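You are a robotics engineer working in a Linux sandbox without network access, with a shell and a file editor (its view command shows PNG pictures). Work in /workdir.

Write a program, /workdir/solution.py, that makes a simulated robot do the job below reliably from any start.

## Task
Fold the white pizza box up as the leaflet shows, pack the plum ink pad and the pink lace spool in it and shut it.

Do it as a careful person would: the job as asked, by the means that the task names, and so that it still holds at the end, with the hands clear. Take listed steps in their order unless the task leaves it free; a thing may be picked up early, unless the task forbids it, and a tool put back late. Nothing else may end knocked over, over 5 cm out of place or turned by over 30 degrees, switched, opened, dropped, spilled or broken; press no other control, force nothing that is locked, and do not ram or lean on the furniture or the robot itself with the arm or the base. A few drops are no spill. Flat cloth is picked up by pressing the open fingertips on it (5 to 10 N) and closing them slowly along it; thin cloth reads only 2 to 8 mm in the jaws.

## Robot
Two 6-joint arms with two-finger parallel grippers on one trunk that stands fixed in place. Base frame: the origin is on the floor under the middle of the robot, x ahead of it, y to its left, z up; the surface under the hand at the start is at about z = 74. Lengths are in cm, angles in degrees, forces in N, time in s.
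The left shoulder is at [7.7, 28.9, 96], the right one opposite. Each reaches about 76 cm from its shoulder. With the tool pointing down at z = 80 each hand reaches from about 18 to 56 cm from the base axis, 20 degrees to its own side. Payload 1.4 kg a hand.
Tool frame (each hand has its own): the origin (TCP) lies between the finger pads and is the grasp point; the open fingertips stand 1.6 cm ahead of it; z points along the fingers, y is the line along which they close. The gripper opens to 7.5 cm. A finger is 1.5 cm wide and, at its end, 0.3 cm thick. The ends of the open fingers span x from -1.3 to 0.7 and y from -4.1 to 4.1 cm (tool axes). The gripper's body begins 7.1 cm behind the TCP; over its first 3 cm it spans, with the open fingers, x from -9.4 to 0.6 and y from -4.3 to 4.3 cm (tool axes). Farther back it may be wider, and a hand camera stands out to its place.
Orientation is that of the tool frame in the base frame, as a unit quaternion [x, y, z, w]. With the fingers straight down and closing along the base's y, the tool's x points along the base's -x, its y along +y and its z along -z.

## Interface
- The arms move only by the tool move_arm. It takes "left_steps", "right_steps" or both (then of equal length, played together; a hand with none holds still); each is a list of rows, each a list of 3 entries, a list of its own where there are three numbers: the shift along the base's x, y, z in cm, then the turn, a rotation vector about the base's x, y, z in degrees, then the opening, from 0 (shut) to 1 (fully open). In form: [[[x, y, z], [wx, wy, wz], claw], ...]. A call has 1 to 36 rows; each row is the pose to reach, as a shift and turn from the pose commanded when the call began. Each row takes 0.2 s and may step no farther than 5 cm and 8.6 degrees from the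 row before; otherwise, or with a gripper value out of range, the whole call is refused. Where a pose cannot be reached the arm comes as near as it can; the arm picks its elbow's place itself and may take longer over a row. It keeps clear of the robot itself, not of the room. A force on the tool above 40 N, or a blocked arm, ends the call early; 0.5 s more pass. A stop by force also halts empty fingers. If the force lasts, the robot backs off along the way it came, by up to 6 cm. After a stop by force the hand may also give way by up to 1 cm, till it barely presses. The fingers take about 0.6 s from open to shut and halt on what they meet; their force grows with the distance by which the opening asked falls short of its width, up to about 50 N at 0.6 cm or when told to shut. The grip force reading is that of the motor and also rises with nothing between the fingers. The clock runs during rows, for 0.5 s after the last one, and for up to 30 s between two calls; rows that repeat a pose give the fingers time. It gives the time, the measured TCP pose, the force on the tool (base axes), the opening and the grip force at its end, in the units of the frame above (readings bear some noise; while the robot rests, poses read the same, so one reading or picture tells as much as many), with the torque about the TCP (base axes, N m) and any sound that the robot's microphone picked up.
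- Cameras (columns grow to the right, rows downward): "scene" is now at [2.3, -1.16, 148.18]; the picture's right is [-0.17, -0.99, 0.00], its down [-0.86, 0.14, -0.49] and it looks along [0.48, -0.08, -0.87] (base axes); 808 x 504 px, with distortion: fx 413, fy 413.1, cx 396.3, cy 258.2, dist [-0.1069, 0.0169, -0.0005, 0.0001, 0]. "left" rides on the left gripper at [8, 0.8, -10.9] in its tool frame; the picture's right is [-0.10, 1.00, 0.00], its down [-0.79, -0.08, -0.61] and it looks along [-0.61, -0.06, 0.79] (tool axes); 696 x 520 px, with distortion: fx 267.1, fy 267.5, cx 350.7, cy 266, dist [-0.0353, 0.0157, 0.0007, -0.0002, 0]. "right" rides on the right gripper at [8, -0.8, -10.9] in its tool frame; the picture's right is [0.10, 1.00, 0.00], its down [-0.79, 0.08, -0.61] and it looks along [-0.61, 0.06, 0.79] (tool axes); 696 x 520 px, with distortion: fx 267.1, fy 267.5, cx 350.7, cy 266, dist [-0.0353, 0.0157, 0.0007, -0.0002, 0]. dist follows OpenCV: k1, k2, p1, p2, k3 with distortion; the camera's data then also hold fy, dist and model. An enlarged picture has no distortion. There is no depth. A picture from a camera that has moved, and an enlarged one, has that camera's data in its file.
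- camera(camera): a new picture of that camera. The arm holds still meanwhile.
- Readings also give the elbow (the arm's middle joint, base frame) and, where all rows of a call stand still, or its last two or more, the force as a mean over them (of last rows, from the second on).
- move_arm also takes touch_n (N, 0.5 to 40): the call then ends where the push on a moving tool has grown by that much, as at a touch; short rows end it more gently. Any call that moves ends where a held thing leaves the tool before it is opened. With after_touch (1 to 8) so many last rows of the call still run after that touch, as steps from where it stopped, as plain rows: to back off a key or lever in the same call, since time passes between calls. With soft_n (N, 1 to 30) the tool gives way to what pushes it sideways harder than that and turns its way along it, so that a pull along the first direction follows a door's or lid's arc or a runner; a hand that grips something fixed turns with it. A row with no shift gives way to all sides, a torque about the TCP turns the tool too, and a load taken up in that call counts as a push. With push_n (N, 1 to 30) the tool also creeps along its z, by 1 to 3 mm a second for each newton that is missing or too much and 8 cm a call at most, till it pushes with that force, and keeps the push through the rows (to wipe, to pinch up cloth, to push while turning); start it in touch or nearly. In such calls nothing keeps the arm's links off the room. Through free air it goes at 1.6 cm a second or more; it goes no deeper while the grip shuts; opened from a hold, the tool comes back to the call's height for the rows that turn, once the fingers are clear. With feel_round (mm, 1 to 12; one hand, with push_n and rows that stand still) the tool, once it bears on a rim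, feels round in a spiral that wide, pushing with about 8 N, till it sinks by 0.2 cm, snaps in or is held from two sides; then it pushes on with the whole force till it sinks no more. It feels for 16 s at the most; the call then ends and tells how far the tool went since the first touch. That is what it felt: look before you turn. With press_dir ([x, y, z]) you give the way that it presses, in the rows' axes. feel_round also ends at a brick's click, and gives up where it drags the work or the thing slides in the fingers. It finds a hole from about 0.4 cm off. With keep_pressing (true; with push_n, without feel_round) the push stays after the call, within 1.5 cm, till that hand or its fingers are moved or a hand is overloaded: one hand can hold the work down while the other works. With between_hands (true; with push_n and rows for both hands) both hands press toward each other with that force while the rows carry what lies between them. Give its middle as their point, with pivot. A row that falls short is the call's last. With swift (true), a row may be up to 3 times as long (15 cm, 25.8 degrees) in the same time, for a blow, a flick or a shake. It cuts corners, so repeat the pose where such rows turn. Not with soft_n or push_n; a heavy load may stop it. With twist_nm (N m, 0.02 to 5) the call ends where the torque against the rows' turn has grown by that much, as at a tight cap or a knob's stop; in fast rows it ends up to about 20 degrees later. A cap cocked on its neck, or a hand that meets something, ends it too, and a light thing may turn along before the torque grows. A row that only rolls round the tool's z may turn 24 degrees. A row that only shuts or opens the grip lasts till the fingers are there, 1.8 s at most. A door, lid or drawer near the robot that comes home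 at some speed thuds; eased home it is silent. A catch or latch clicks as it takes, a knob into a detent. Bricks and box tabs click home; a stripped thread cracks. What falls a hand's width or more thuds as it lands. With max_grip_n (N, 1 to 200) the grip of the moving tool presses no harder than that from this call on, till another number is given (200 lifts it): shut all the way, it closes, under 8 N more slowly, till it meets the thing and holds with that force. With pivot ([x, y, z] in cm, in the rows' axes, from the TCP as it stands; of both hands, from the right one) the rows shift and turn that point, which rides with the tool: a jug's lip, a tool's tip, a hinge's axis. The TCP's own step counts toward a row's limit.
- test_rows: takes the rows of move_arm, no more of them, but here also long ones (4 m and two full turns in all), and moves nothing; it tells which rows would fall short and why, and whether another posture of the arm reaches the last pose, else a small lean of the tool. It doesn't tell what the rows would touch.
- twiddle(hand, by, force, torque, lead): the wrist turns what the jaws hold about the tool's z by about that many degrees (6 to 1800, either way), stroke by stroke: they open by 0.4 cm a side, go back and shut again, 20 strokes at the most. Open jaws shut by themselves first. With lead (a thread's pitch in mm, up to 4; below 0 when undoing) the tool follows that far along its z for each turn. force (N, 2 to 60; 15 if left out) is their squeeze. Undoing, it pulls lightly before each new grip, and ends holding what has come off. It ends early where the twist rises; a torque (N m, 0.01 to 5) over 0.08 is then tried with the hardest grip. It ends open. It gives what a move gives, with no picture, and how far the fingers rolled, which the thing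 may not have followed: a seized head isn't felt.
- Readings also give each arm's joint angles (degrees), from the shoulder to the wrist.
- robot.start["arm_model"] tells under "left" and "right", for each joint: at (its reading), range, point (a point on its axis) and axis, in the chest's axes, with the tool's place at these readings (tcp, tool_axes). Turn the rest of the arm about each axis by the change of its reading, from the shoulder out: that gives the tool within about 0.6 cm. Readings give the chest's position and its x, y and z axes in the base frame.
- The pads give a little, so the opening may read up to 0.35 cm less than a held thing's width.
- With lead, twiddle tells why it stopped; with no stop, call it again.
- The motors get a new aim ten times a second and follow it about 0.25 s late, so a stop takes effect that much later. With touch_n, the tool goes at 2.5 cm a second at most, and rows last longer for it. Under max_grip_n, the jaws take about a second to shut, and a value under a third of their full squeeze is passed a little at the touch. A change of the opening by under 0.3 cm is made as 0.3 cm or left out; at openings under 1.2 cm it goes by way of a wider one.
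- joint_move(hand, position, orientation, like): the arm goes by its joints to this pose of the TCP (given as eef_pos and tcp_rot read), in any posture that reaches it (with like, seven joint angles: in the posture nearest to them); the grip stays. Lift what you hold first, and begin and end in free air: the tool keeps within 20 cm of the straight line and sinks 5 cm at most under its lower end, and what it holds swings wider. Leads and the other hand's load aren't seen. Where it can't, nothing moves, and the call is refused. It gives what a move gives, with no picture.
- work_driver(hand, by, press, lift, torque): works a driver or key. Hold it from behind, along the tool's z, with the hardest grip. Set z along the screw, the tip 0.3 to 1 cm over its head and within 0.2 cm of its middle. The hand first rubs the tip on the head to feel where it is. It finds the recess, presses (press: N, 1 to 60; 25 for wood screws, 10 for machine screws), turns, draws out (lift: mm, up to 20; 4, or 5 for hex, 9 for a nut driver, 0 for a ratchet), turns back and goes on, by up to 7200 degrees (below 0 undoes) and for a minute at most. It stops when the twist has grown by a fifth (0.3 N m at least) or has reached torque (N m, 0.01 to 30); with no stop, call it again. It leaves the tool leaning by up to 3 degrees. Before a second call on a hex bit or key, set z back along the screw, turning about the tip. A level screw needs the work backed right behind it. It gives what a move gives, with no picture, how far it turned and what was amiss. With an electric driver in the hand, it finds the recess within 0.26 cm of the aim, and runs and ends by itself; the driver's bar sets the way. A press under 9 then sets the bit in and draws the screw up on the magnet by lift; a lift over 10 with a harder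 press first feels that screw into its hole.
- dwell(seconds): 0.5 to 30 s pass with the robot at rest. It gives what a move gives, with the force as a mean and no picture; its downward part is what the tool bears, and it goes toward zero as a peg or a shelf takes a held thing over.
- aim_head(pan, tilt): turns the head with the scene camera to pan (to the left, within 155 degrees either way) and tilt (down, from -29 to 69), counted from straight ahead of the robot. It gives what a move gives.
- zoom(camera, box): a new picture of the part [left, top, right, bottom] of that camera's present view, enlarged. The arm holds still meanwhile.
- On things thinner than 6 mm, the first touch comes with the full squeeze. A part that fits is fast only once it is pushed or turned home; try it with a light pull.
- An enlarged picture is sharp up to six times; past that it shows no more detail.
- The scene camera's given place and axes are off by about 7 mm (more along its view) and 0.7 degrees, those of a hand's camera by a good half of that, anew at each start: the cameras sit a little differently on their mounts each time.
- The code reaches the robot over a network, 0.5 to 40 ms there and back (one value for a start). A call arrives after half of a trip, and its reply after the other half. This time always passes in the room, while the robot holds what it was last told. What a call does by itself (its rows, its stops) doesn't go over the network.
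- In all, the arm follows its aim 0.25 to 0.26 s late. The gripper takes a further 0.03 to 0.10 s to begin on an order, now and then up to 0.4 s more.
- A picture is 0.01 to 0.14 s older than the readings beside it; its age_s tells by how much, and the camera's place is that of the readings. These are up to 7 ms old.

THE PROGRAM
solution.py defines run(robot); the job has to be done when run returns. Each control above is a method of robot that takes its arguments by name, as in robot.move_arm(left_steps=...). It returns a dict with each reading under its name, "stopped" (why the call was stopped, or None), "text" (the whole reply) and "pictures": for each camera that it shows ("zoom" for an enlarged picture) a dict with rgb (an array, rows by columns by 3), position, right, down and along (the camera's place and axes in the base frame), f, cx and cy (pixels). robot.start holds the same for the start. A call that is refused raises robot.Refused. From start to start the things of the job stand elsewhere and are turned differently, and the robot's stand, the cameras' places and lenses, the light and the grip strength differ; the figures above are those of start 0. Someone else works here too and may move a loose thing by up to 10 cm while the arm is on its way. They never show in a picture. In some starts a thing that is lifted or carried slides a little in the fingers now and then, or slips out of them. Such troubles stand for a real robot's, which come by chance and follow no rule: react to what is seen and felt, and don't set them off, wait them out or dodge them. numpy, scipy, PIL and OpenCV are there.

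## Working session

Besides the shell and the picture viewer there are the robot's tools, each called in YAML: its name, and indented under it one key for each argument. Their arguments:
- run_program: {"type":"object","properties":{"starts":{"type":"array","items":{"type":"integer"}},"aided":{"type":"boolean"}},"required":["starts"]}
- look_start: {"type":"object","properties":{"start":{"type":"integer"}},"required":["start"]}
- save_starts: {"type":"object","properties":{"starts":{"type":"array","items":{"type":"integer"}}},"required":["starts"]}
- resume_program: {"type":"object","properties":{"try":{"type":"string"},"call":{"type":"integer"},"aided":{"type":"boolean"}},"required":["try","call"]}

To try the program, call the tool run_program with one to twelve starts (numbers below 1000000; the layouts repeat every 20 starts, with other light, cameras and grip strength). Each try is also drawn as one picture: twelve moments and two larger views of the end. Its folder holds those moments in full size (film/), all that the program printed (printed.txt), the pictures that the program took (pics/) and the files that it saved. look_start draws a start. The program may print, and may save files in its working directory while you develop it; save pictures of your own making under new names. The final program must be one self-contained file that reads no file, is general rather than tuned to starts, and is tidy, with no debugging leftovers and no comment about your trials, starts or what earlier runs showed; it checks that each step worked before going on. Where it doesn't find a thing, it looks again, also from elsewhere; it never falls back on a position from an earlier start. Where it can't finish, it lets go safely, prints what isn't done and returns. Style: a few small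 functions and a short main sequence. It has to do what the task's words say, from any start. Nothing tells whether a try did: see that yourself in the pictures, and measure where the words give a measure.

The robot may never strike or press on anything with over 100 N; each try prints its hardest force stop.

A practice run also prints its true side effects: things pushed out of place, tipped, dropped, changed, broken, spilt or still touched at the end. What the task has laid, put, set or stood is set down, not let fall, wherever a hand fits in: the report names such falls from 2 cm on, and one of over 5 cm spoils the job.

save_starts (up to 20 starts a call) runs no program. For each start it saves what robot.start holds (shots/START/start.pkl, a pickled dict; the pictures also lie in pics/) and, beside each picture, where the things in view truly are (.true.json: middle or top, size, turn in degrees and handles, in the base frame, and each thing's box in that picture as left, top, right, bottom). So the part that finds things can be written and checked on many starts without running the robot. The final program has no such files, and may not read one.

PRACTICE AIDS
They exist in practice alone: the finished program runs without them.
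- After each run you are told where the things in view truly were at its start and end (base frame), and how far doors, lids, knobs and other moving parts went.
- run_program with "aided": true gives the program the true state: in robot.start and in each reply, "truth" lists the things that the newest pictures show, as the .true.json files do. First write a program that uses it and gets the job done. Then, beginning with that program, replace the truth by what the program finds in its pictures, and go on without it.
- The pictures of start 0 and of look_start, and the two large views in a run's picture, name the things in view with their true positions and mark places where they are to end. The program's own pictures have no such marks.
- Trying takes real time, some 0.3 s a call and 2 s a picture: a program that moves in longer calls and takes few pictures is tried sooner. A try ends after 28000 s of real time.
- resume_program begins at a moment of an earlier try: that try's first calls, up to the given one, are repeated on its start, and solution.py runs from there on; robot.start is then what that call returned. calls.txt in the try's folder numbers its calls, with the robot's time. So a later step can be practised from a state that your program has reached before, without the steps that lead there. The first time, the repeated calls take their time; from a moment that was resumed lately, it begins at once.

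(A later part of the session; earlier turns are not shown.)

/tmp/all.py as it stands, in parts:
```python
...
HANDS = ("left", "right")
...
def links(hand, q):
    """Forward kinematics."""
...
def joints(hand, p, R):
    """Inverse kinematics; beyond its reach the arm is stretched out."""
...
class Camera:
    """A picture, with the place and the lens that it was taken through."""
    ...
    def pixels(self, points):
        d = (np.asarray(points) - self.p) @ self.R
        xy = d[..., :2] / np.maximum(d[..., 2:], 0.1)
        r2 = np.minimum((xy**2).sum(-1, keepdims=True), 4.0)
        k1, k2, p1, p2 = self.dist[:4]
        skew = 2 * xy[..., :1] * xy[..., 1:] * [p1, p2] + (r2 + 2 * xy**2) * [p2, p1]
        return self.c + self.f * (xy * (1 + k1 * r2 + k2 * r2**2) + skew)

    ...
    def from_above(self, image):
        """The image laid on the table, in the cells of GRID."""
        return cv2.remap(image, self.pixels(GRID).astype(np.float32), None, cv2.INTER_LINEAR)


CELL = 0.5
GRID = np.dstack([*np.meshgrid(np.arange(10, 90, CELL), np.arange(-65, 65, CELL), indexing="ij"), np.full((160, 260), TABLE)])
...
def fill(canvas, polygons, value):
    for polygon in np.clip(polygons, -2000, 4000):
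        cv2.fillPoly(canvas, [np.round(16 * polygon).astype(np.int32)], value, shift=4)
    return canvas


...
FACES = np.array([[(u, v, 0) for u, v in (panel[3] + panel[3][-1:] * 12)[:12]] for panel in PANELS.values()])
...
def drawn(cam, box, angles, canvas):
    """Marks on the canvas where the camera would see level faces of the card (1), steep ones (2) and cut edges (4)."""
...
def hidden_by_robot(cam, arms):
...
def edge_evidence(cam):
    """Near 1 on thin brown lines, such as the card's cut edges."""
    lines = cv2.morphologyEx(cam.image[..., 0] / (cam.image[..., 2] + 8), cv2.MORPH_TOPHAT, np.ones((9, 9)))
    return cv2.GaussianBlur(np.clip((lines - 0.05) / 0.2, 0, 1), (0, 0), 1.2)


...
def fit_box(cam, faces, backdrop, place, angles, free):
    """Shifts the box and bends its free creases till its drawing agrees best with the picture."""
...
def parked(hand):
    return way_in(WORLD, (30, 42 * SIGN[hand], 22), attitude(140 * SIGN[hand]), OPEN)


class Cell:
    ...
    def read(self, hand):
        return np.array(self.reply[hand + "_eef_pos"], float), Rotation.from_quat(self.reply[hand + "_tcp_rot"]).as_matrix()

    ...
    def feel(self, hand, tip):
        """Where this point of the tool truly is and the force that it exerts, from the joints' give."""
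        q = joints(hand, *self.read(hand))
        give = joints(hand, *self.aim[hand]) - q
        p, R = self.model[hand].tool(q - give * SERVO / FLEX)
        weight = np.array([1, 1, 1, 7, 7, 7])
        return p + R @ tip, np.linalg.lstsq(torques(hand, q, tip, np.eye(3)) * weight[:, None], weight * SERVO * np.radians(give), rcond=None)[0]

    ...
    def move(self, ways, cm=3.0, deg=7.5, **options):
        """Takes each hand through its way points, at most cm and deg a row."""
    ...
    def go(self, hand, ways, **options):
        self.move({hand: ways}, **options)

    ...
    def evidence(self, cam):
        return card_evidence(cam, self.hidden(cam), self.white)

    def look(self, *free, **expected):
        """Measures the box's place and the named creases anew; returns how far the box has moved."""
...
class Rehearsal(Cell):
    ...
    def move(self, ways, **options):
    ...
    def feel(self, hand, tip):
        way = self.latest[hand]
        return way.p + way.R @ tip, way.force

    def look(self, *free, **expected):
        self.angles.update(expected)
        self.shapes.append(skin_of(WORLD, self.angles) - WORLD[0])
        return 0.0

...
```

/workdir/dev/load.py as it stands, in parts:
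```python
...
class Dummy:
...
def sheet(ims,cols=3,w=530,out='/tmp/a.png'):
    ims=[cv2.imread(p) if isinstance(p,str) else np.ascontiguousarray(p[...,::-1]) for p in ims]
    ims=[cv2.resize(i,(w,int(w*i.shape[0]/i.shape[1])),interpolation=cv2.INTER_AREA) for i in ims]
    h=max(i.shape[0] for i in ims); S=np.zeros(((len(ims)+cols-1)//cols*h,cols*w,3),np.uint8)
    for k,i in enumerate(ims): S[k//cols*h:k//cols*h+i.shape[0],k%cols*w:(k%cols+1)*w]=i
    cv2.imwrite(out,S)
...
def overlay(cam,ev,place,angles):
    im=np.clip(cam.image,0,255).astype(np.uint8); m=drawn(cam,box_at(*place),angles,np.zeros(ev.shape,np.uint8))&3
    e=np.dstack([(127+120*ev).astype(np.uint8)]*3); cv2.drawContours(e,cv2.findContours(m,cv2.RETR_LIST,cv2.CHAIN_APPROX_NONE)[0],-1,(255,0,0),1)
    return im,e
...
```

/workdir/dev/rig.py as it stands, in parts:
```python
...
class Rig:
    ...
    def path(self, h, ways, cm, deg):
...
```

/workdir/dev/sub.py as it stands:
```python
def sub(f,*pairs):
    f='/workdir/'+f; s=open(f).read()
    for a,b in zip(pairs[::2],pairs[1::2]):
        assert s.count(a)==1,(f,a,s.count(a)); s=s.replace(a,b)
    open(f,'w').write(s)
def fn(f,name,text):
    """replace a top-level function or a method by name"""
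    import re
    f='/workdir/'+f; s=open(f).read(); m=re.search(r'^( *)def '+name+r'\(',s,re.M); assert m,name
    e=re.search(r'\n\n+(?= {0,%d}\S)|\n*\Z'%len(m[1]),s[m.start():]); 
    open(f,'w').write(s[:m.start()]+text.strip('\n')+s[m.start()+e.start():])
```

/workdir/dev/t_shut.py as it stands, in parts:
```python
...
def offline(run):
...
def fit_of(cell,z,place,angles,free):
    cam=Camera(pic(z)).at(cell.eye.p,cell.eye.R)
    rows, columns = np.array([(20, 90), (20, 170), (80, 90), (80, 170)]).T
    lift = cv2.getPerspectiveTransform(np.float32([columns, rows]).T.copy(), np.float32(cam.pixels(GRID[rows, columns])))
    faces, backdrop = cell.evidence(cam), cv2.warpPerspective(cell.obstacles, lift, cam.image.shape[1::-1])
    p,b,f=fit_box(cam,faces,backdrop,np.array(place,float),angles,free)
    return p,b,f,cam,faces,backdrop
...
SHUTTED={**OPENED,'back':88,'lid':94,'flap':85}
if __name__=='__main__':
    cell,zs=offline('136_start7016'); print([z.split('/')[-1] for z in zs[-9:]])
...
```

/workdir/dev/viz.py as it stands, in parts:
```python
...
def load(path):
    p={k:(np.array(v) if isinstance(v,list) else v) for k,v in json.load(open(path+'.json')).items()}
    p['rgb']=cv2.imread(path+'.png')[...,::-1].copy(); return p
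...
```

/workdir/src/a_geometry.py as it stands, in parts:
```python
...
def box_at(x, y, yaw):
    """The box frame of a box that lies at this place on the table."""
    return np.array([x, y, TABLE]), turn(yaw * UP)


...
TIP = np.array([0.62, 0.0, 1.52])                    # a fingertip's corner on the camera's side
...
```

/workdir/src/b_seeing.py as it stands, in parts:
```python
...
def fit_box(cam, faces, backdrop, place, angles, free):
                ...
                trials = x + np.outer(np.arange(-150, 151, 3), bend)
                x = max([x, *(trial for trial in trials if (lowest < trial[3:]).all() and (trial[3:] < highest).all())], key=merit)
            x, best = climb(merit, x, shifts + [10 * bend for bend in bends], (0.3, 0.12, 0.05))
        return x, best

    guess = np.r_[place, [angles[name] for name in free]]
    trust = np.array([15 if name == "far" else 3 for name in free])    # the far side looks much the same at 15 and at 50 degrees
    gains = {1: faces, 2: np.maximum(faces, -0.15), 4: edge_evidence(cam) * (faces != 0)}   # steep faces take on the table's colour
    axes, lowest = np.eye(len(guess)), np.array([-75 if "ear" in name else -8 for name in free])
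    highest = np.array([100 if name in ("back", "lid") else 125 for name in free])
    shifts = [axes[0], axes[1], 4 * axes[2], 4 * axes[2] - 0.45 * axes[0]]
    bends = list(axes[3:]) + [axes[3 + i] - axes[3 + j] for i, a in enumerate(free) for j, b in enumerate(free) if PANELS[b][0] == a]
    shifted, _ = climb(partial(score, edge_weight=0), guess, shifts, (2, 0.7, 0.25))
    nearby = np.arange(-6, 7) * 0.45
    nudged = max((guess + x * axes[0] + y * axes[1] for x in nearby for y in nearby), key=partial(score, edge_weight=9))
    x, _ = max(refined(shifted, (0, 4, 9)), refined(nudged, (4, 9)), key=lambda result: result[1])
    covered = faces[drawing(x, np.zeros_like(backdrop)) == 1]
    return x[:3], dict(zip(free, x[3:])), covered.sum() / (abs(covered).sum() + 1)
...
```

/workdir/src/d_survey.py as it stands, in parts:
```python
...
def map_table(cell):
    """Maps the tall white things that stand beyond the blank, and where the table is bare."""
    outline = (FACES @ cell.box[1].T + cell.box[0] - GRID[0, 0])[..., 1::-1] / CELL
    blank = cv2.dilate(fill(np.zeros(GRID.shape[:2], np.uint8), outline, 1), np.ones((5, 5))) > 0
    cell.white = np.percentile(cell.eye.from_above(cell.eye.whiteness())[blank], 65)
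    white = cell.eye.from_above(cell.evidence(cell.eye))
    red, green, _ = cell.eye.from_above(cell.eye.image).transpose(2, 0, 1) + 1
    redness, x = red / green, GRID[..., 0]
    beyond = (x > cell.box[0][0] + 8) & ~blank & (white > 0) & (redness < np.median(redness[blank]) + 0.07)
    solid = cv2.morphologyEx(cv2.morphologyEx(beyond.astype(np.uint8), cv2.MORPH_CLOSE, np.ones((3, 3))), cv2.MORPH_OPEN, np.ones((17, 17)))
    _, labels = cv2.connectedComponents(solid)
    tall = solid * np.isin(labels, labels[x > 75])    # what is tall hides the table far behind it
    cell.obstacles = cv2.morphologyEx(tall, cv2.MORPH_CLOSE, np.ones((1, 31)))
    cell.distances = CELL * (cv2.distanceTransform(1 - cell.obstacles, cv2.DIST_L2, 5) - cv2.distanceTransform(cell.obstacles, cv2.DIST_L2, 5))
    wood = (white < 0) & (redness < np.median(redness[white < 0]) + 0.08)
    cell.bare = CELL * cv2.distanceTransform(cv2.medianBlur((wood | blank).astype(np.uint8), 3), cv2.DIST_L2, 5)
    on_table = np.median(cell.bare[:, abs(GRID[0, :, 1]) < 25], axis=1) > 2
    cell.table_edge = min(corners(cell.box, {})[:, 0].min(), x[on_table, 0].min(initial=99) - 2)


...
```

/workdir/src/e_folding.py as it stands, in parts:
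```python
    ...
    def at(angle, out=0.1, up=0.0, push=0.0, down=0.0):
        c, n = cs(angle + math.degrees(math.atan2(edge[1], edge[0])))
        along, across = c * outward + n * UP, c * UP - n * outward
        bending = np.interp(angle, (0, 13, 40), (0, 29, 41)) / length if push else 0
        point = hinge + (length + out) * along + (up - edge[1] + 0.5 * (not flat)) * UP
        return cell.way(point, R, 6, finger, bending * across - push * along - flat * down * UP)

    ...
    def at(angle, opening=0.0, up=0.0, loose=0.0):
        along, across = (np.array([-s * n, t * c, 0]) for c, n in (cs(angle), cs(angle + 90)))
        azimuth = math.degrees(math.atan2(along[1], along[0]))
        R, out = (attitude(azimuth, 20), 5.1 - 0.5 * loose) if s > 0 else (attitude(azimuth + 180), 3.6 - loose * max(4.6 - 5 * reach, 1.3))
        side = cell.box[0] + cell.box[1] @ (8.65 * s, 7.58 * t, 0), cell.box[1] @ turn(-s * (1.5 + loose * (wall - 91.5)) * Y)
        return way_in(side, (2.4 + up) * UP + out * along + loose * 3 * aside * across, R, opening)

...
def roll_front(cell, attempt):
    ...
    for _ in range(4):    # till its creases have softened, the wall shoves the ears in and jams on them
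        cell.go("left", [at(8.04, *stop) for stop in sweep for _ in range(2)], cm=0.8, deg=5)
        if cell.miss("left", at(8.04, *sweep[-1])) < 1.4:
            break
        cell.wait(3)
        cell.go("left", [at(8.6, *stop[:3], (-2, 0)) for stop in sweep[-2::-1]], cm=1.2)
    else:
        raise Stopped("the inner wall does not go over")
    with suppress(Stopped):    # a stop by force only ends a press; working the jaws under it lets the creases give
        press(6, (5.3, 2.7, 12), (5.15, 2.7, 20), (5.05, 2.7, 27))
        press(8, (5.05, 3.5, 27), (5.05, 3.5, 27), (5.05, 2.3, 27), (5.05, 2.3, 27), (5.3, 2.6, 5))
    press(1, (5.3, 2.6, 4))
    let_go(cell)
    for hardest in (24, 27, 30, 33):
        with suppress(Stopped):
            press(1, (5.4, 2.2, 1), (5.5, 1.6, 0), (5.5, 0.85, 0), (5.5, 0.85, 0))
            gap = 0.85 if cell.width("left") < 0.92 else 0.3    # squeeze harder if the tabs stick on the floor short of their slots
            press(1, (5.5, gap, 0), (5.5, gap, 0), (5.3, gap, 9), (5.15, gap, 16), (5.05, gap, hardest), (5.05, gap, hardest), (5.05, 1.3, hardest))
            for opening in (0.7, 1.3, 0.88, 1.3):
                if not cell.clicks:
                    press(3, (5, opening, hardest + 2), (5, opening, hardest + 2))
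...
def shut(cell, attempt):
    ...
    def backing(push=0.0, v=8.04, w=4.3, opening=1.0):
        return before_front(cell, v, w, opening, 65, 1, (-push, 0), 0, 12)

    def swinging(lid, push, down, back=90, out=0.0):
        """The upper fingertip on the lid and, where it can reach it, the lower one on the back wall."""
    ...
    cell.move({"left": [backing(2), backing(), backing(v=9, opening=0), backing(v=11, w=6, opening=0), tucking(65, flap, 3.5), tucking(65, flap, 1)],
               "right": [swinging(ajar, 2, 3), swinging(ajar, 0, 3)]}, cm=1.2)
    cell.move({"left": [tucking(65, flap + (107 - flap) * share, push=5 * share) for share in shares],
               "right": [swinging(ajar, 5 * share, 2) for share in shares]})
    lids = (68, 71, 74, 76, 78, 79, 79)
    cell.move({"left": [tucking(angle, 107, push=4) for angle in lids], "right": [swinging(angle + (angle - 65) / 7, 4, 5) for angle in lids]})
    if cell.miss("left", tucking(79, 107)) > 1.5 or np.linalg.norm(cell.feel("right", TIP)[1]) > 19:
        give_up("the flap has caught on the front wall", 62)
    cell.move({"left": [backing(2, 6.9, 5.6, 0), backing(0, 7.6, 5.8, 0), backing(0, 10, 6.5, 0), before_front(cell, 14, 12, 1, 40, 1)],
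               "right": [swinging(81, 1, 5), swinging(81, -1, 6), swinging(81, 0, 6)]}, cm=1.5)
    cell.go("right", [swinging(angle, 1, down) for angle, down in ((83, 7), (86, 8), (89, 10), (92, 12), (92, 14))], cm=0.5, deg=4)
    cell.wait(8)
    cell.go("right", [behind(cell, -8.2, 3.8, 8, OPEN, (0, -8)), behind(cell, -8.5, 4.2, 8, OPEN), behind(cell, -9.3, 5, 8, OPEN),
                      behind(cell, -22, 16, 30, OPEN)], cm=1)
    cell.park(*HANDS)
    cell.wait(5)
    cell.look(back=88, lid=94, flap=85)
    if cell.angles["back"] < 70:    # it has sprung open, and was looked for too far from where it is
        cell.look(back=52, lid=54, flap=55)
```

View /tmp/a.png

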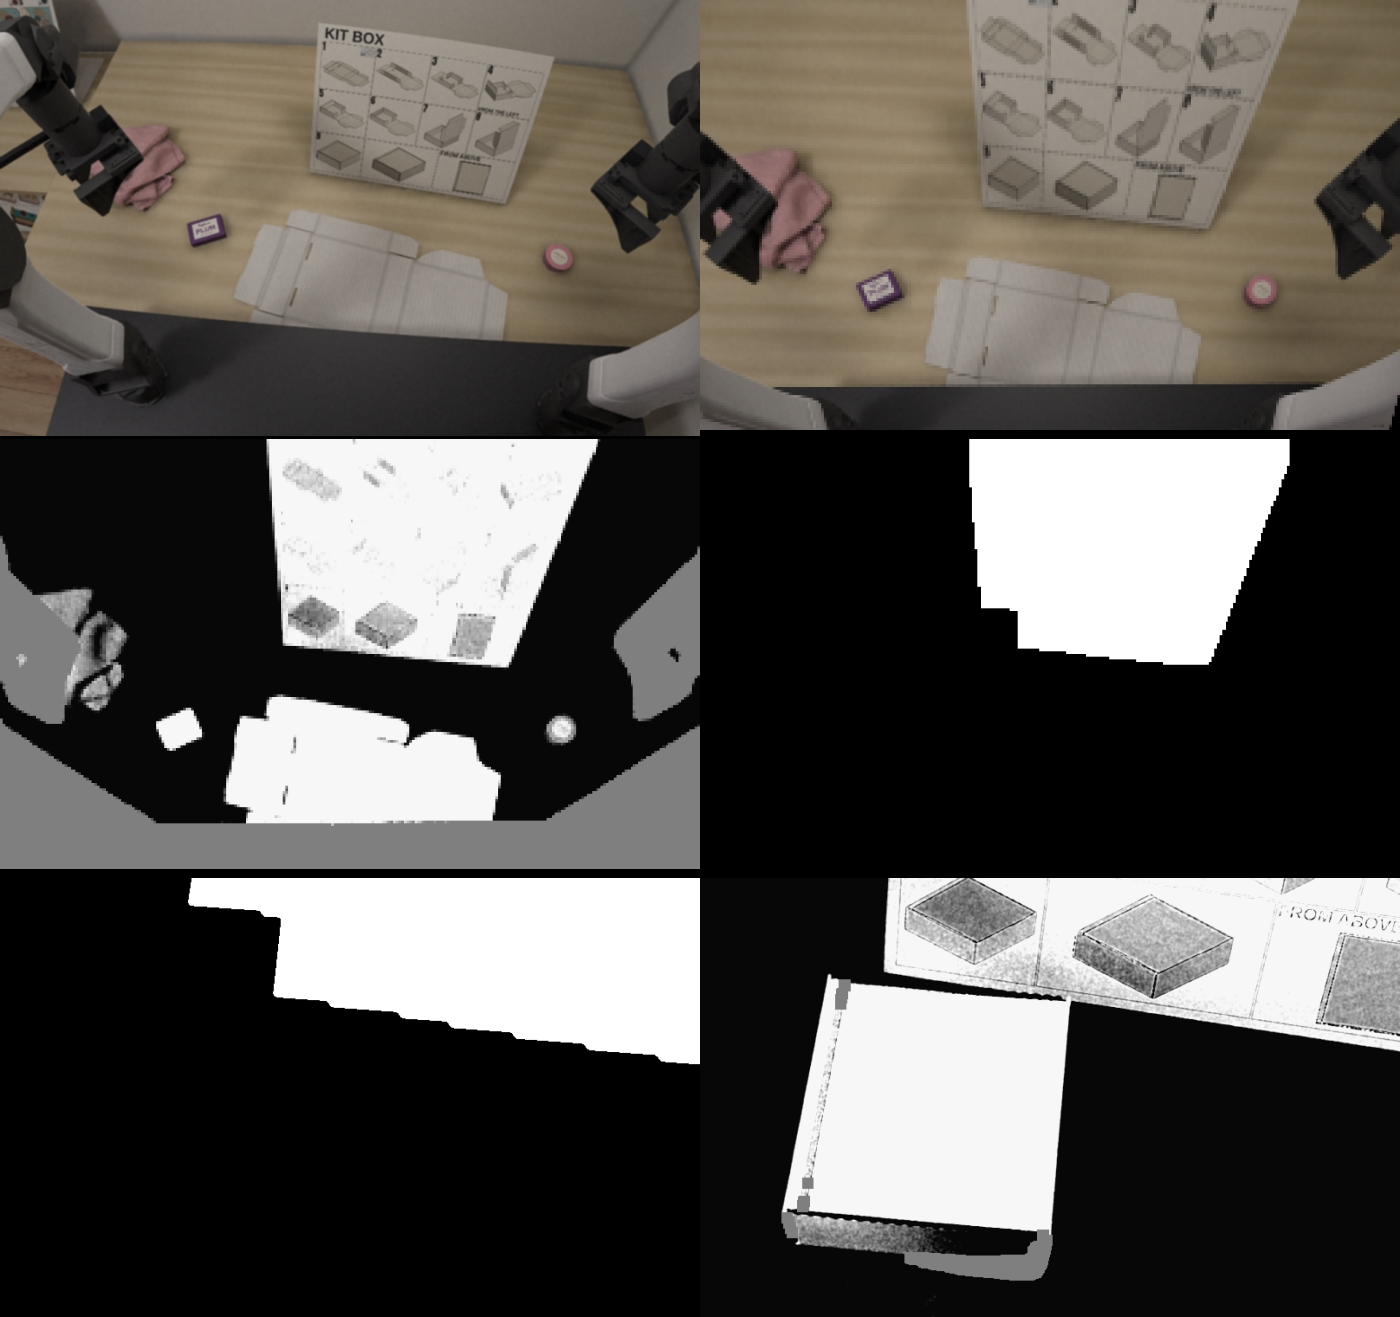

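```bash
cd /workdir && cp -r src bak/src_136 && head -20 src/a_geometry.py && cat > /tmp/t2.py <<'E'
import sys; sys.path.insert(0,'/workdir/dev')
import t_shut
from t_shut import *
from scipy.ndimage import binary_fill_holes
def obst(cell,mode):
    outline = (FACES @ cell.box[1].T + cell.box[0] - GRID[0, 0])[..., 1::-1] / CELL
    blank = cv2.dilate(fill(np.zeros(GRID.shape[:2], np.uint8), outline, 1), np.ones((5, 5))) > 0
    white = cell.eye.from_above(cell.evidence(cell.eye))
    red, green, _ = cell.eye.from_above(cell.eye.image).transpose(2, 0, 1) + 1
    redness, x = red / green, GRID[..., 0]
    beyond = (x > cell.box[0][0] + 8) & ~blank & (white > 0) & (redness < np.median(redness[blank]) + 0.07)
    m=cv2.morphologyEx(beyond.astype(np.uint8), cv2.MORPH_CLOSE, np.ones((3, 3)))
    if mode: m=binary_fill_holes(m).astype(np.uint8)
    solid = cv2.morphologyEx(m, cv2.MORPH_OPEN, np.ones((17, 17)))
    _, labels = cv2.connectedComponents(solid)
    tall = solid * np.isin(labels, labels[x > 75])
    return cv2.morphologyEx(tall, cv2.MORPH_CLOSE, np.ones((1, 31))),beyond
runs=[d.split('/')[-1] for p in sys.argv[2:] for d in sorted(glob.glob(f'/workdir/runs/{p}_*'))]
out={}
for run in runs:
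    try: cell,zs=offline(run)
    except Exception as e: print(run,'ERR',e); continue
    cell.picture=None
    out[run]=(cell.eye,cell.box,cell.white,zs[-1])
    a,beyond=obst(cell,0); b,_=obst(cell,1)
    print(run,a.sum(),b.sum(),flush=True)
pickle.dump({k:({**v[0].__dict__},*v[1:]) for k,v in out.items()},open(f'/tmp/surveys{sys.argv[1]}.pkl','wb'))
E
ls runs | cut -c1-3 | uniq -c | tail -18; (python3 /tmp/t2.py A 122 123 127 > /tmp/oA 2>&1 &) ; time python3 /tmp/t2.py B 128 136 > /tmp/oB 2>&1; sleep 45; cat /tmp/oA /tmp/oB
```

```text
"""Folds a flat pizza box blank, packs an ink pad and a lace spool in it and shuts it.

Lengths are in cm, angles in degrees, forces in N. The box frame has its origin under the middle
of the box's floor, u away from the robot, v toward the front wall (the robot's left) and w up.
"""
import copy
import math
import re
from collections import Counter, namedtuple
from contextlib import suppress
from functools import partial

import cv2
import numpy as np
from scipy.ndimage import map_coordinates
from scipy.optimize import least_squares, minimize
from scipy.spatial.distance import cdist
from scipy.spatial.transform import Rotation

TABLE = 74.0
      1 120
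      1 121
      6 122
     12 123
      1 124
      1 125
      1 126
     12 127
     12 128
      2 129
      1 130
      1 131
      1 132
      1 133
      1 134
      4 135
     12 136
      1 137
122_start243 5927 5927
122_start247 5630 5630
122_start249 3729 3729
122_start251 5254 5254
122_start253 2716 2716
122_start254 6897 7050
123_start240 3863 3863
123_start241 7443 7443
123_start242 6424 6424
123_start244 0 1674
123_start245 3573 3573
123_start246 1923 1923
123_start248 3635 3635
123_start250 8125 8125
123_start252 4250 4250
123_start255 6155 6228
123_start256 7774 8088
123_start257 5096 5096
127_start258 6011 6011
127_start259 5219 5219
127_start260 3539 3539
127_start261 7647 7647
127_start262 6816 6816
127_start264 2607 2607
127_start266 2126 2126
127_start270 8004 8004
127_start272 3263 4191
127_start273 2302 2302
127_start276 8309 8309
127_start286 2183 2183
128_start4001 7771 7771
128_start4002 6553 6553
128_start4003 6181 6181
128_start4005 1219 3147
128_start4007 5372 5372
128_start4008 3846 3846
128_start4009 3469 3469
128_start4011 5052 5052
128_start4014 6539 7016
128_start4015 5779 5779
128_start4016 8184 8184
128_start4017 4817 5002
136_start7000 3475 3475
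136_start7001 7656 7656
136_start7004 2622 2622
136_start7005 3412 3412
136_start7006 2037 2037
136_start7010 8027 8045
136_start7012 3924 3924
136_start7013 2718 2718
136_start7015 5278 6084
136_start7016 8214 8402
136_start7018 5432 5432
136_start7019 5238 5238
real	0m55.966s
user	0m54.648s
sys	0m0.571s
```

```bash
cd /workdir && cat > /tmp/t3.py <<'E'
import sys; sys.path.insert(0,'/workdir/dev')
from t_shut import *
from scipy.ndimage import binary_fill_holes
S={**pickle.load(open('/tmp/surveysA.pkl','rb')),**pickle.load(open('/tmp/surveysB.pkl','rb'))}
arms=[links(h,joints(h,*parked(h)[:2])) for h in HANDS]
def cell_from(run):
    e,box,white,z=S[run]; cell=Cell(Dummy()); cell.hidden=lambda cam: hidden_by_robot(cam,arms)
    cell.eye=Camera.__new__(Camera); cell.eye.__dict__.update(e); cell.box,cell.white=box,white; return cell,z
def obst(cell,mode):
    outline = (FACES @ cell.box[1].T + cell.box[0] - GRID[0, 0])[..., 1::-1] / CELL
    blank = cv2.dilate(fill(np.zeros(GRID.shape[:2], np.uint8), outline, 1), np.ones((5, 5))) > 0
    white = cell.eye.from_above(cell.evidence(cell.eye))
    red, green, _ = cell.eye.from_above(cell.eye.image).transpose(2, 0, 1) + 1
    redness, x = red / green, GRID[..., 0]
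    beyond = (x > cell.box[0][0] + 8) & ~blank & (white > 0) & (redness < np.median(redness[blank]) + 0.07)
    m=cv2.morphologyEx(beyond.astype(np.uint8), cv2.MORPH_CLOSE, np.ones((3, 3)))
    if mode: m=binary_fill_holes(m).astype(np.uint8)
    solid = cv2.morphologyEx(m, cv2.MORPH_OPEN, np.ones((17, 17)))
    _, labels = cv2.connectedComponents(solid)
    tall = solid * np.isin(labels, labels[x > 75])
    return cv2.morphologyEx(tall, cv2.MORPH_CLOSE, np.ones((1, 31))),beyond
def show(cell,masks,name):
    top=np.clip(cell.eye.from_above(cell.eye.image),0,255).astype(np.uint8)[::-1,::-1]; top=cv2.resize(top,None,fx=2,fy=2)
    for m,c in zip(masks,((255,0,0),(0,0,255),(0,200,0))):
        m=cv2.resize(np.ascontiguousarray(m[::-1,::-1]).astype(np.uint8),None,fx=2,fy=2,interpolation=cv2.INTER_NEAREST)
        cv2.drawContours(top,cv2.findContours(m,cv2.RETR_LIST,cv2.CHAIN_APPROX_NONE)[0],-1,c,1)
    cv2.putText(top,name,(5,top.shape[0]-8),0,0.5,(255,255,0),1); return top
if __name__=='__main__':
    ims=[]
    for run in '122_start254 123_start244 123_start255 123_start256 127_start272 128_start4005 128_start4014 128_start4017 136_start7015 136_start7016 136_start7005 123_start246'.split():
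        cell,_=cell_from(run); a,be=obst(cell,0); b,_=obst(cell,1)
        ims.append(show(cell,[a,b],run))
    sheet(ims,cols=4,w=440)
E
python3 /tmp/t3.py
```

```text
(no output)
```

View /tmp/a.png

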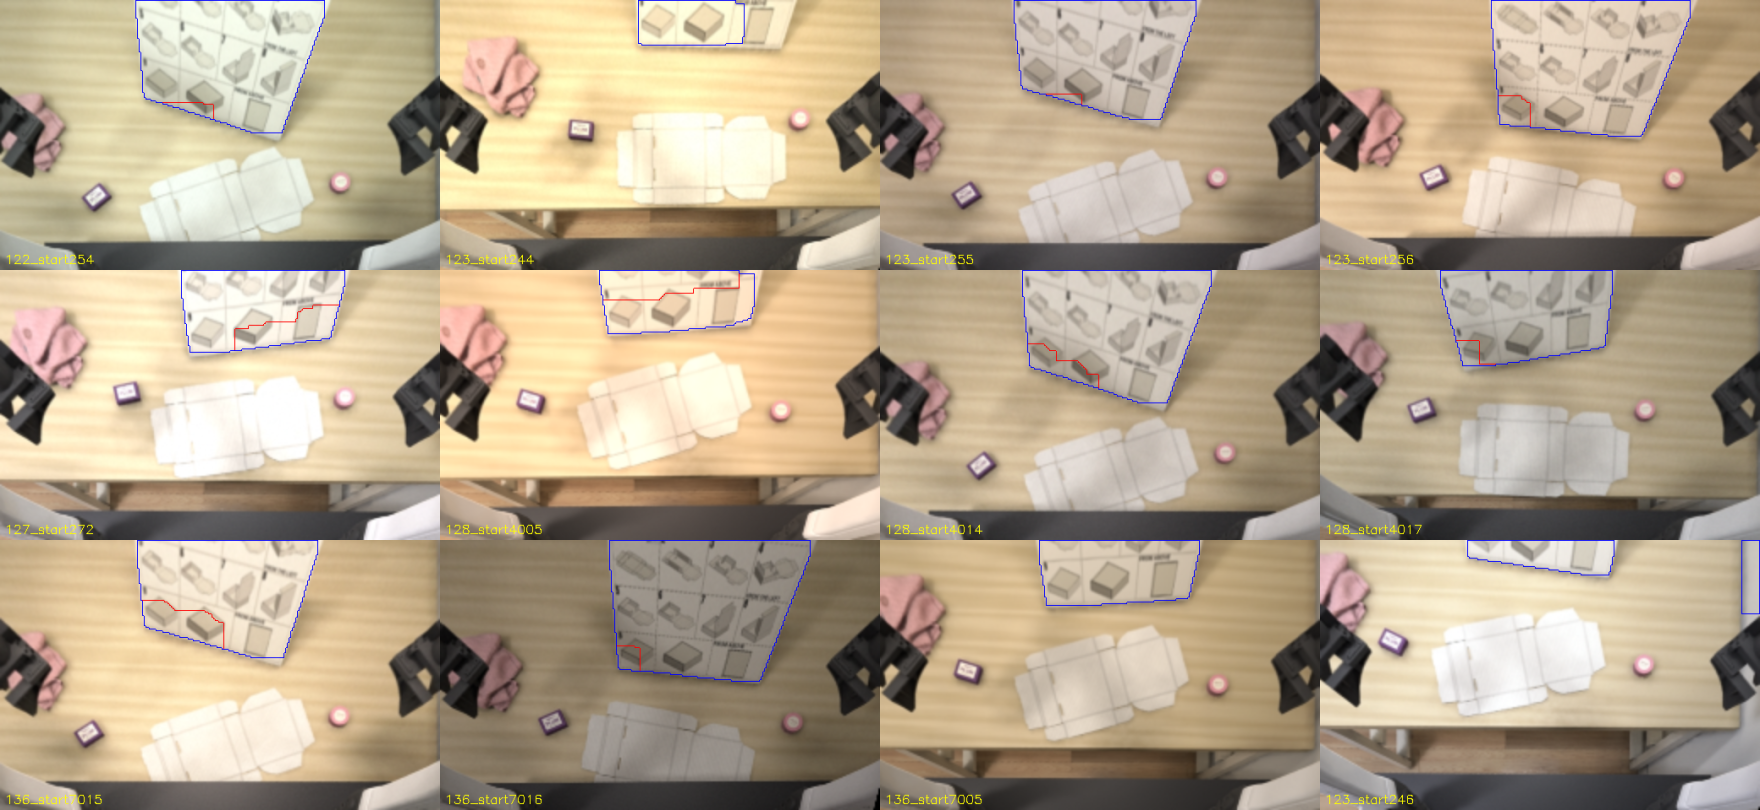

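```bash
cd /workdir && python3 - <<'E'
exec(open('/workdir/dev/sub.py').read())
sub('src/a_geometry.py','from scipy.ndimage import map_coordinates','from scipy.ndimage import binary_fill_holes, map_coordinates')
sub('src/d_survey.py','''    solid = cv2.morphologyEx(cv2.morphologyEx(beyond.astype(np.uint8), cv2.MORPH_CLOSE, np.ones((3, 3))), cv2.MORPH_OPEN, np.ones((17, 17)))
''','''    with_print = binary_fill_holes(cv2.morphologyEx(beyond.astype(np.uint8), cv2.MORPH_CLOSE, np.ones((3, 3))))
    solid = cv2.morphologyEx(with_print.astype(np.uint8), cv2.MORPH_OPEN, np.ones((17, 17)))
''')
sub('src/e_folding.py','''    cell.move({"left": [backing(2, 6.9, 5.6, 0),''','''    cell.angles.update(back=88, lid=94, flap=85)
    cell.move({"left": [backing(2, 6.9, 5.6, 0),''',
'''    cell.go("right", [swinging(angle, 1, down) for angle, down in ((83, 7), (86, 8), (89, 10), (92, 12), (92, 14))], cm=0.5, deg=4)
''','''    with suppress(Stopped):
        for angle, down in ((83, 7), (86, 8), (89, 10), (92, 12), (92, 14)):
            if np.linalg.norm(cell.feel("right", TIP)[1]) < 18:
                cell.go("right", [swinging(angle, 1, down)], cm=0.5, deg=4)
''',
'''    cell.look(back=88, lid=94, flap=85)
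''','''    cell.look("back", "lid", "flap")
''')
E
cat > /tmp/t4.py <<'E'
import sys; sys.path.insert(0,'/tmp')
from t3 import *
runs=list(S)[int(sys.argv[1])::2]
for run in runs:
    cell,z=cell_from(run); map_table(cell)
    if '7016' in run: z=z.replace('603_','559_')
    cam=Camera(pic(z)).at(cell.eye.p,cell.eye.R)
    rows, columns = np.array([(20, 90), (20, 170), (80, 90), (80, 170)]).T
    lift = cv2.getPerspectiveTransform(np.float32([columns, rows]).T.copy(), np.float32(cam.pixels(GRID[rows, columns])))
    faces, backdrop = cell.evidence(cam), cv2.warpPerspective(cell.obstacles, lift, cam.image.shape[1::-1])
    p=max((np.array([x,y,a],float) for x in range(32,52,2) for y in range(-4,18,2) for a in (-10,0,10)),key=lambda x:faces[drawn(cam,box_at(*x),SHUTTED,backdrop.copy())==1].sum())
    p,_,_=fit_box(cam,faces,backdrop,p,SHUTTED,[])
    p,b,f=fit_box(cam,faces,backdrop,p,SHUTTED,['back','lid','flap'])
    print(run,np.round(p,1),{k:round(float(v)) for k,v in b.items()},round(float(f),2),'' if 78<=b['back']<=100 and 175<=b['back']+b['lid']<=200 else '<<<<',flush=True)
E
python3 /tmp/t4.py 0 > /tmp/oA 2>&1 & python3 /tmp/t4.py 1 > /tmp/oB 2>&1; wait; cat /tmp/oA /tmp/oB | sort
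```

```text
122_start243 [43.3  6.   2.6] {'back': 87, 'lid': 92, 'flap': 84} 0.99 
122_start247 [41.1  6.7  2.8] {'back': 88, 'lid': 98, 'flap': 85} 1.0 
122_start249 [42.5  5.6  1. ] {'back': 87, 'lid': 96, 'flap': 80} 1.0 
122_start251 [42.1  8.4  4.3] {'back': 88, 'lid': 91, 'flap': 85} 0.99 
122_start253 [43.7  7.   2.3] {'back': 87, 'lid': 95, 'flap': 81} 1.0 
122_start254 [42.1  7.2  1. ] {'back': 88, 'lid': 94, 'flap': 82} 1.0 
123_start240 [43.5  6.8  1. ] {'back': 88, 'lid': 94, 'flap': 84} 0.99 
123_start241 [39.   3.6  5.5] {'back': 88, 'lid': 94, 'flap': 85} 1.0 
123_start242 [43.3  6.9  3. ] {'back': 88, 'lid': 94, 'flap': 84} 1.0 
123_start244 [45.   5.7  5. ] {'back': 88, 'lid': 94, 'flap': 80} 0.98 
123_start245 [43.8  6.7  5. ] {'back': 88, 'lid': 94, 'flap': 81} 1.0 
123_start246 [47.9  4.4 15.2] {'back': 90, 'lid': 94, 'flap': 85} 1.0 
123_start248 [42.9  6.7  2.4] {'back': 88, 'lid': 96, 'flap': 78} 1.0 
123_start250 [38.   4.4  4.7] {'back': 88, 'lid': 91, 'flap': 85} 0.98 
123_start252 [43.5  5.5  3.1] {'back': 88, 'lid': 94, 'flap': 83} 1.0 
123_start255 [42.9  6.   1.3] {'back': 88, 'lid': 94, 'flap': 82} 1.0 
123_start256 [40.5  7.6 -2.4] {'back': 88, 'lid': 17, 'flap': 142} 0.99 <<<<
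123_start257 [42.1  8.8  6.2] {'back': 88, 'lid': 94, 'flap': 83} 1.0 
127_start258 [42.7  4.8  0.9] {'back': 88, 'lid': 94, 'flap': 85} 1.0 
127_start259 [42.9  5.8  0. ] {'back': 88, 'lid': 94, 'flap': 83} 1.0 
127_start260 [45.5  6.1  2.7] {'back': 87, 'lid': 95, 'flap': 82} 1.0 
127_start261 [39.1  3.8  5.1] {'back': 88, 'lid': 90, 'flap': 85} 0.99 
127_start262 [42.2  8.   0. ] {'back': 87, 'lid': 95, 'flap': 80} 1.0 
127_start264 [44.9  7.   2.3] {'back': 88, 'lid': 96, 'flap': 79} 1.0 
127_start266 [41.   6.   3.4] {'back': 88, 'lid': 99, 'flap': 85} 1.0 
127_start270 [38.6  4.9  5.2] {'back': 88, 'lid': 94, 'flap': 85} 0.99 
127_start272 [43.9  5.5  4.6] {'back': 88, 'lid': 94, 'flap': 81} 0.99 
127_start273 [45.9  6.7  2.6] {'back': 88, 'lid': 94, 'flap': 84} 1.0 
127_start276 [40.5  6.8 -1.3] {'back': 88, 'lid': 94, 'flap': 85} 1.0 
127_start286 [41.5  5.8  4.4] {'back': 88, 'lid': 94, 'flap': 84} 1.0 
128_start4001 [37.6  3.6  6.1] {'back': 88, 'lid': 94, 'flap': 85} 1.0 
128_start4002 [42.8  8.2  2.6] {'back': 88, 'lid': 94, 'flap': 82} 1.0 
128_start4003 [42.4  5.8  1.2] {'back': 88, 'lid': 94, 'flap': 83} 1.0 
128_start4005 [45.5  5.9  6.7] {'back': -2, 'lid': 94, 'flap': 85} 0.98 <<<<
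128_start4007 [41.7  8.1  2.8] {'back': 89, 'lid': 94, 'flap': 87} 1.0 
128_start4008 [42.4  6.5  1.4] {'back': 88, 'lid': 94, 'flap': 82} 1.0 
128_start4009 [43.9  7.1  0.5] {'back': 87, 'lid': 95, 'flap': 81} 1.0 
128_start4011 [43.4  6.7  0.6] {'back': 88, 'lid': 95, 'flap': 85} 1.0 
128_start4014 [41.9  6.1  0.7] {'back': 88, 'lid': 96, 'flap': 85} 1.0 
128_start4015 [ 38.4 -11.8  28. ] {'back': 54, 'lid': 93, 'flap': 56} 0.95 <<<<
128_start4016 [39.9  6.9 -1.8] {'back': 88, 'lid': 95, 'flap': 85} 1.0 
128_start4017 [42.3  8.6  4. ] {'back': 87, 'lid': 97, 'flap': 78} 1.0 
136_start7000 [45.4  6.1  3.8] {'back': 87, 'lid': 96, 'flap': 79} 1.0 
136_start7001 [38.6  2.5  6.3] {'back': 88, 'lid': 94, 'flap': 86} 0.99 
136_start7004 [44.4  5.2  6.2] {'back': 88, 'lid': 91, 'flap': 85} 0.99 
136_start7005 [44.6  6.9  6.2] {'back': 88, 'lid': 94, 'flap': 81} 0.99 
136_start7006 [40.8  5.7  3.3] {'back': 88, 'lid': 97, 'flap': 85} 1.0 
136_start7010 [38.7  5.3  5.2] {'back': 87, 'lid': 91, 'flap': 85} 0.99 
136_start7012 [45.4  5.7  5.4] {'back': 88, 'lid': 91, 'flap': 85} 0.98 
136_start7013 [43.7  5.9  3.1] {'back': 88, 'lid': 94, 'flap': 83} 1.0 
136_start7015 [42.6  6.7  0.8] {'back': 88, 'lid': 94, 'flap': 82} 0.99 
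136_start7016 [39.5  7.4 -1.3] {'back': 87, 'lid': 96, 'flap': 85} 1.0 
136_start7018 [44.3  6.1  0.4] {'back': 88, 'lid': 94, 'flap': 82} 1.0 
136_start7019 [42.3  5.5  0.3] {'back': 88, 'lid': 94, 'flap': 80} 1.0 
```

```bash
cd /workdir && cat runs/123_start256/printed.txt | cut -c1-200; cat > /tmp/t5.py <<'E'
import sys; sys.path.insert(0,'/tmp')
from t3 import *
cell,z=cell_from('123_start256'); map_table(cell)
ims=[]
for free in (['back','lid','flap'],['back','lid'],[]):
    p,b,f,cam,faces,bd=fit_of(cell,z,(40.5,7.6,-2.4),SHUTTED,free); print(p,b,f)
    marks=drawn(cam,box_at(*p),{**SHUTTED,**b},bd.copy())
    gains = {1: faces, 2: np.maximum(faces, -0.15), 4: edge_evidence(cam) * (faces != 0)}
    print([round(cv2.mean(image, marks & mark)[0] * cv2.countNonZero(marks & mark)) for mark, image in gains.items()])
    im,e=overlay(cam,faces,p,{**SHUTTED,**b}); e[...,2]=np.where(bd>0,e[...,2]//2,e[...,2]); 
    ims+=[e]
ims=[im]+ims+[np.dstack([(255*gains[4]).astype(np.uint8)]*3)]
sheet(ims,cols=2,w=700)
E
python3 /tmp/t5.py
```

```text
Broke off an attempt to bend the near side: out of reach, approached as far as the arm can: row 25 (row 25: the arm would meet the robot's body; short by 0.6 cm and 0.0 degrees)
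Broke off an attempt to pack the plum ink pad: the plum ink pad is not in the fingers
[40.5   7.55 -2.6 ] {'back': np.float64(88.0), 'lid': np.float64(94.5), 'flap': np.float64(85.0)} 0.9989863
[95819, 4734, 1866]
[40.51  7.55 -2.6 ] {'back': np.float64(88.3), 'lid': np.float64(96.0)} 0.99635786
[94900, 5656, 1869]
[40.5   7.55 -2.6 ] {} 0.99896264
[96216, 4335, 1866]
```

View /tmp/a.png

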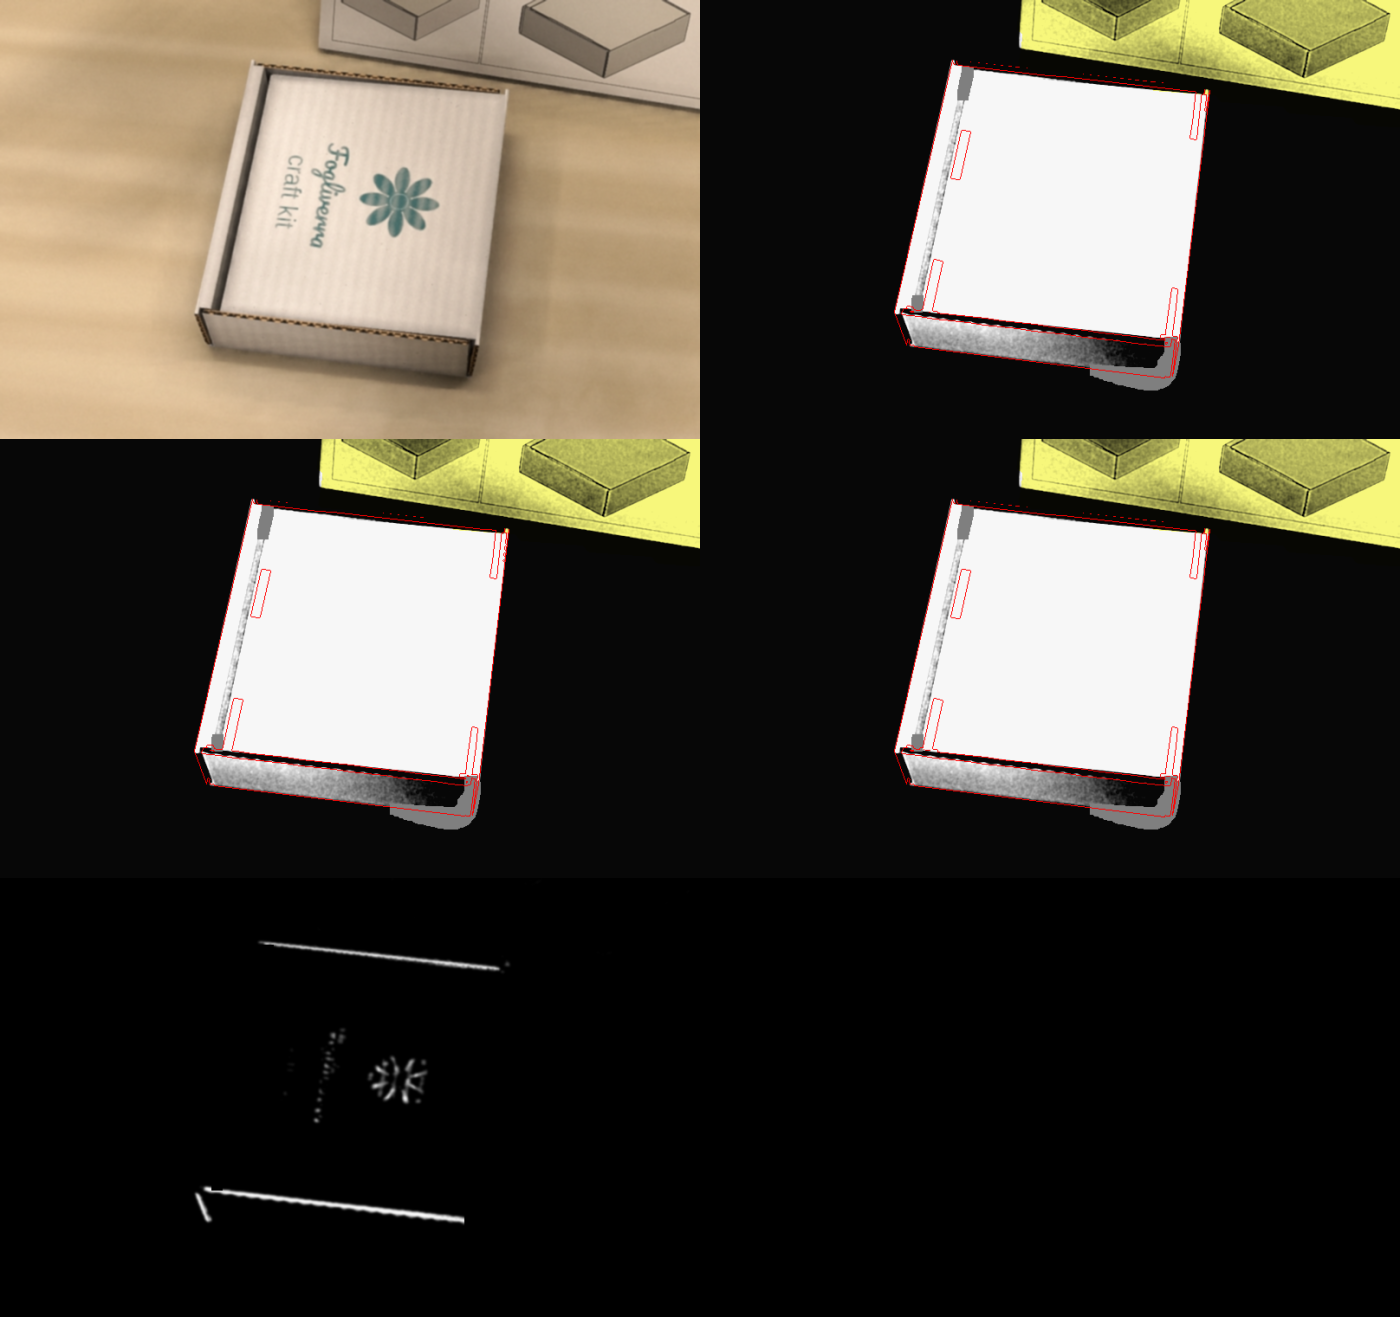

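```bash
cd /workdir && cat > /tmp/t6.py <<'E'
import sys; sys.path.insert(0,'/tmp')
from t3 import *
P={'123_start256':(40.5,7.6,-2.4),'127_start276':(40.5,6.8,-1.3),'128_start4016':(39.9,6.9,-1.8),'136_start7016':(39.5,7.4,-1.3),'123_start250':(38,4.4,4.7),'136_start7010':(38.7,5.3,5.2),'127_start261':(39.1,3.8,5.1),'136_start7001':(38.6,2.5,6.3),'128_start4014':(41.9,6.1,.7),'122_start251':(42.1,8.4,4.3)}
rng=np.random.default_rng(1)
for run in list(P)[int(sys.argv[1])::2]:
    cell,z=cell_from(run); map_table(cell)
    if '7016' in run: z=z.replace('603_','559_')
    out=[]
    for k in range(10):
        p,b,f,*_=fit_of(cell,z,np.array(P[run])+rng.normal(size=3)*[.4,.6,1.5],SHUTTED,['back','lid','flap'])
        out.append(f"{b['back']:.0f}/{b['lid']:.0f}"+('' if 78<=b['back']<=100 and 175<=b['back']+b['lid']<=200 else '<<<'))
    print(run,*out,flush=True)
E
run(){ python3 /tmp/t6.py 0 > /tmp/oA 2>&1 & python3 /tmp/t6.py 1 > /tmp/oB 2>&1; wait; cat /tmp/oA /tmp/oB | sort; }
run; python3 - <<'E'
exec(open('/workdir/dev/sub.py').read())
sub('src/b_seeing.py','''    axes, lowest = np.eye(len(guess)), np.array([-75 if "ear" in name else -8 for name in free])
''','''    axes = np.eye(len(guess))
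    lowest = np.array([-75 if "ear" in name else max(angles[name] - 45, -8) if name == "lid" else -8 for name in free])
''')
E
echo; run
```

```text
122_start251 88/91 87/92 87/92 88/91 88/91 88/91 88/91 87/92 87/92 88/90
123_start250 87/91 87/94 88/90 88/91 87/92 88/94 88/91 88/90 88/90 88/89
123_start256 88/97 88/96 88/97 88/95 88/96 88/18<<< 87/95 89/17<<< 89/16<<< 87/95
127_start261 87/91 88/91 88/91 88/91 88/91 87/92 88/92 87/92 88/91 87/92
127_start276 87/97 87/98 88/98 88/96 88/94 87/95 87/96 88/96 88/93 88/96
128_start4014 88/97 88/97 88/95 88/94 88/95 88/96 88/95 88/96 88/95 88/97
128_start4016 88/96 88/90 88/96 87/95 88/94 87/96 87/95 88/96 87/94 86/92
136_start7001 88/90 87/91 88/94 88/90 88/90 88/90 88/90 88/94 88/90 89/93
136_start7010 87/91 86/96 87/92 87/92 87/91 87/90 86/92 87/91 88/90 87/92
136_start7016 88/94 87/94 86/96 87/95 88/94 87/95 88/95 87/91 88/95 87/94

122_start251 88/91 87/92 87/92 88/91 88/91 88/91 88/91 87/92 87/92 88/90
123_start250 87/91 87/94 88/90 88/91 87/92 88/94 88/91 88/90 88/90 88/89
123_start256 88/97 88/96 88/97 88/95 88/95 88/91 87/95 87/95 88/96 87/95
127_start261 87/91 88/91 88/91 88/91 88/91 87/92 88/92 87/92 88/91 87/92
127_start276 87/97 87/98 88/98 88/96 88/94 87/95 87/96 88/96 88/93 88/96
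128_start4014 88/97 88/97 88/95 88/94 88/95 88/96 88/95 88/96 88/95 88/97
128_start4016 88/96 88/90 88/96 87/95 88/94 87/96 87/95 88/96 87/94 86/92
136_start7001 88/90 87/91 88/94 88/90 88/90 88/90 88/90 88/94 88/90 89/93
136_start7010 87/91 86/96 87/92 87/92 87/91 87/90 86/92 87/91 88/90 87/92
136_start7016 88/94 87/94 86/96 87/95 88/94 87/95 88/95 87/91 88/95 87/94
```

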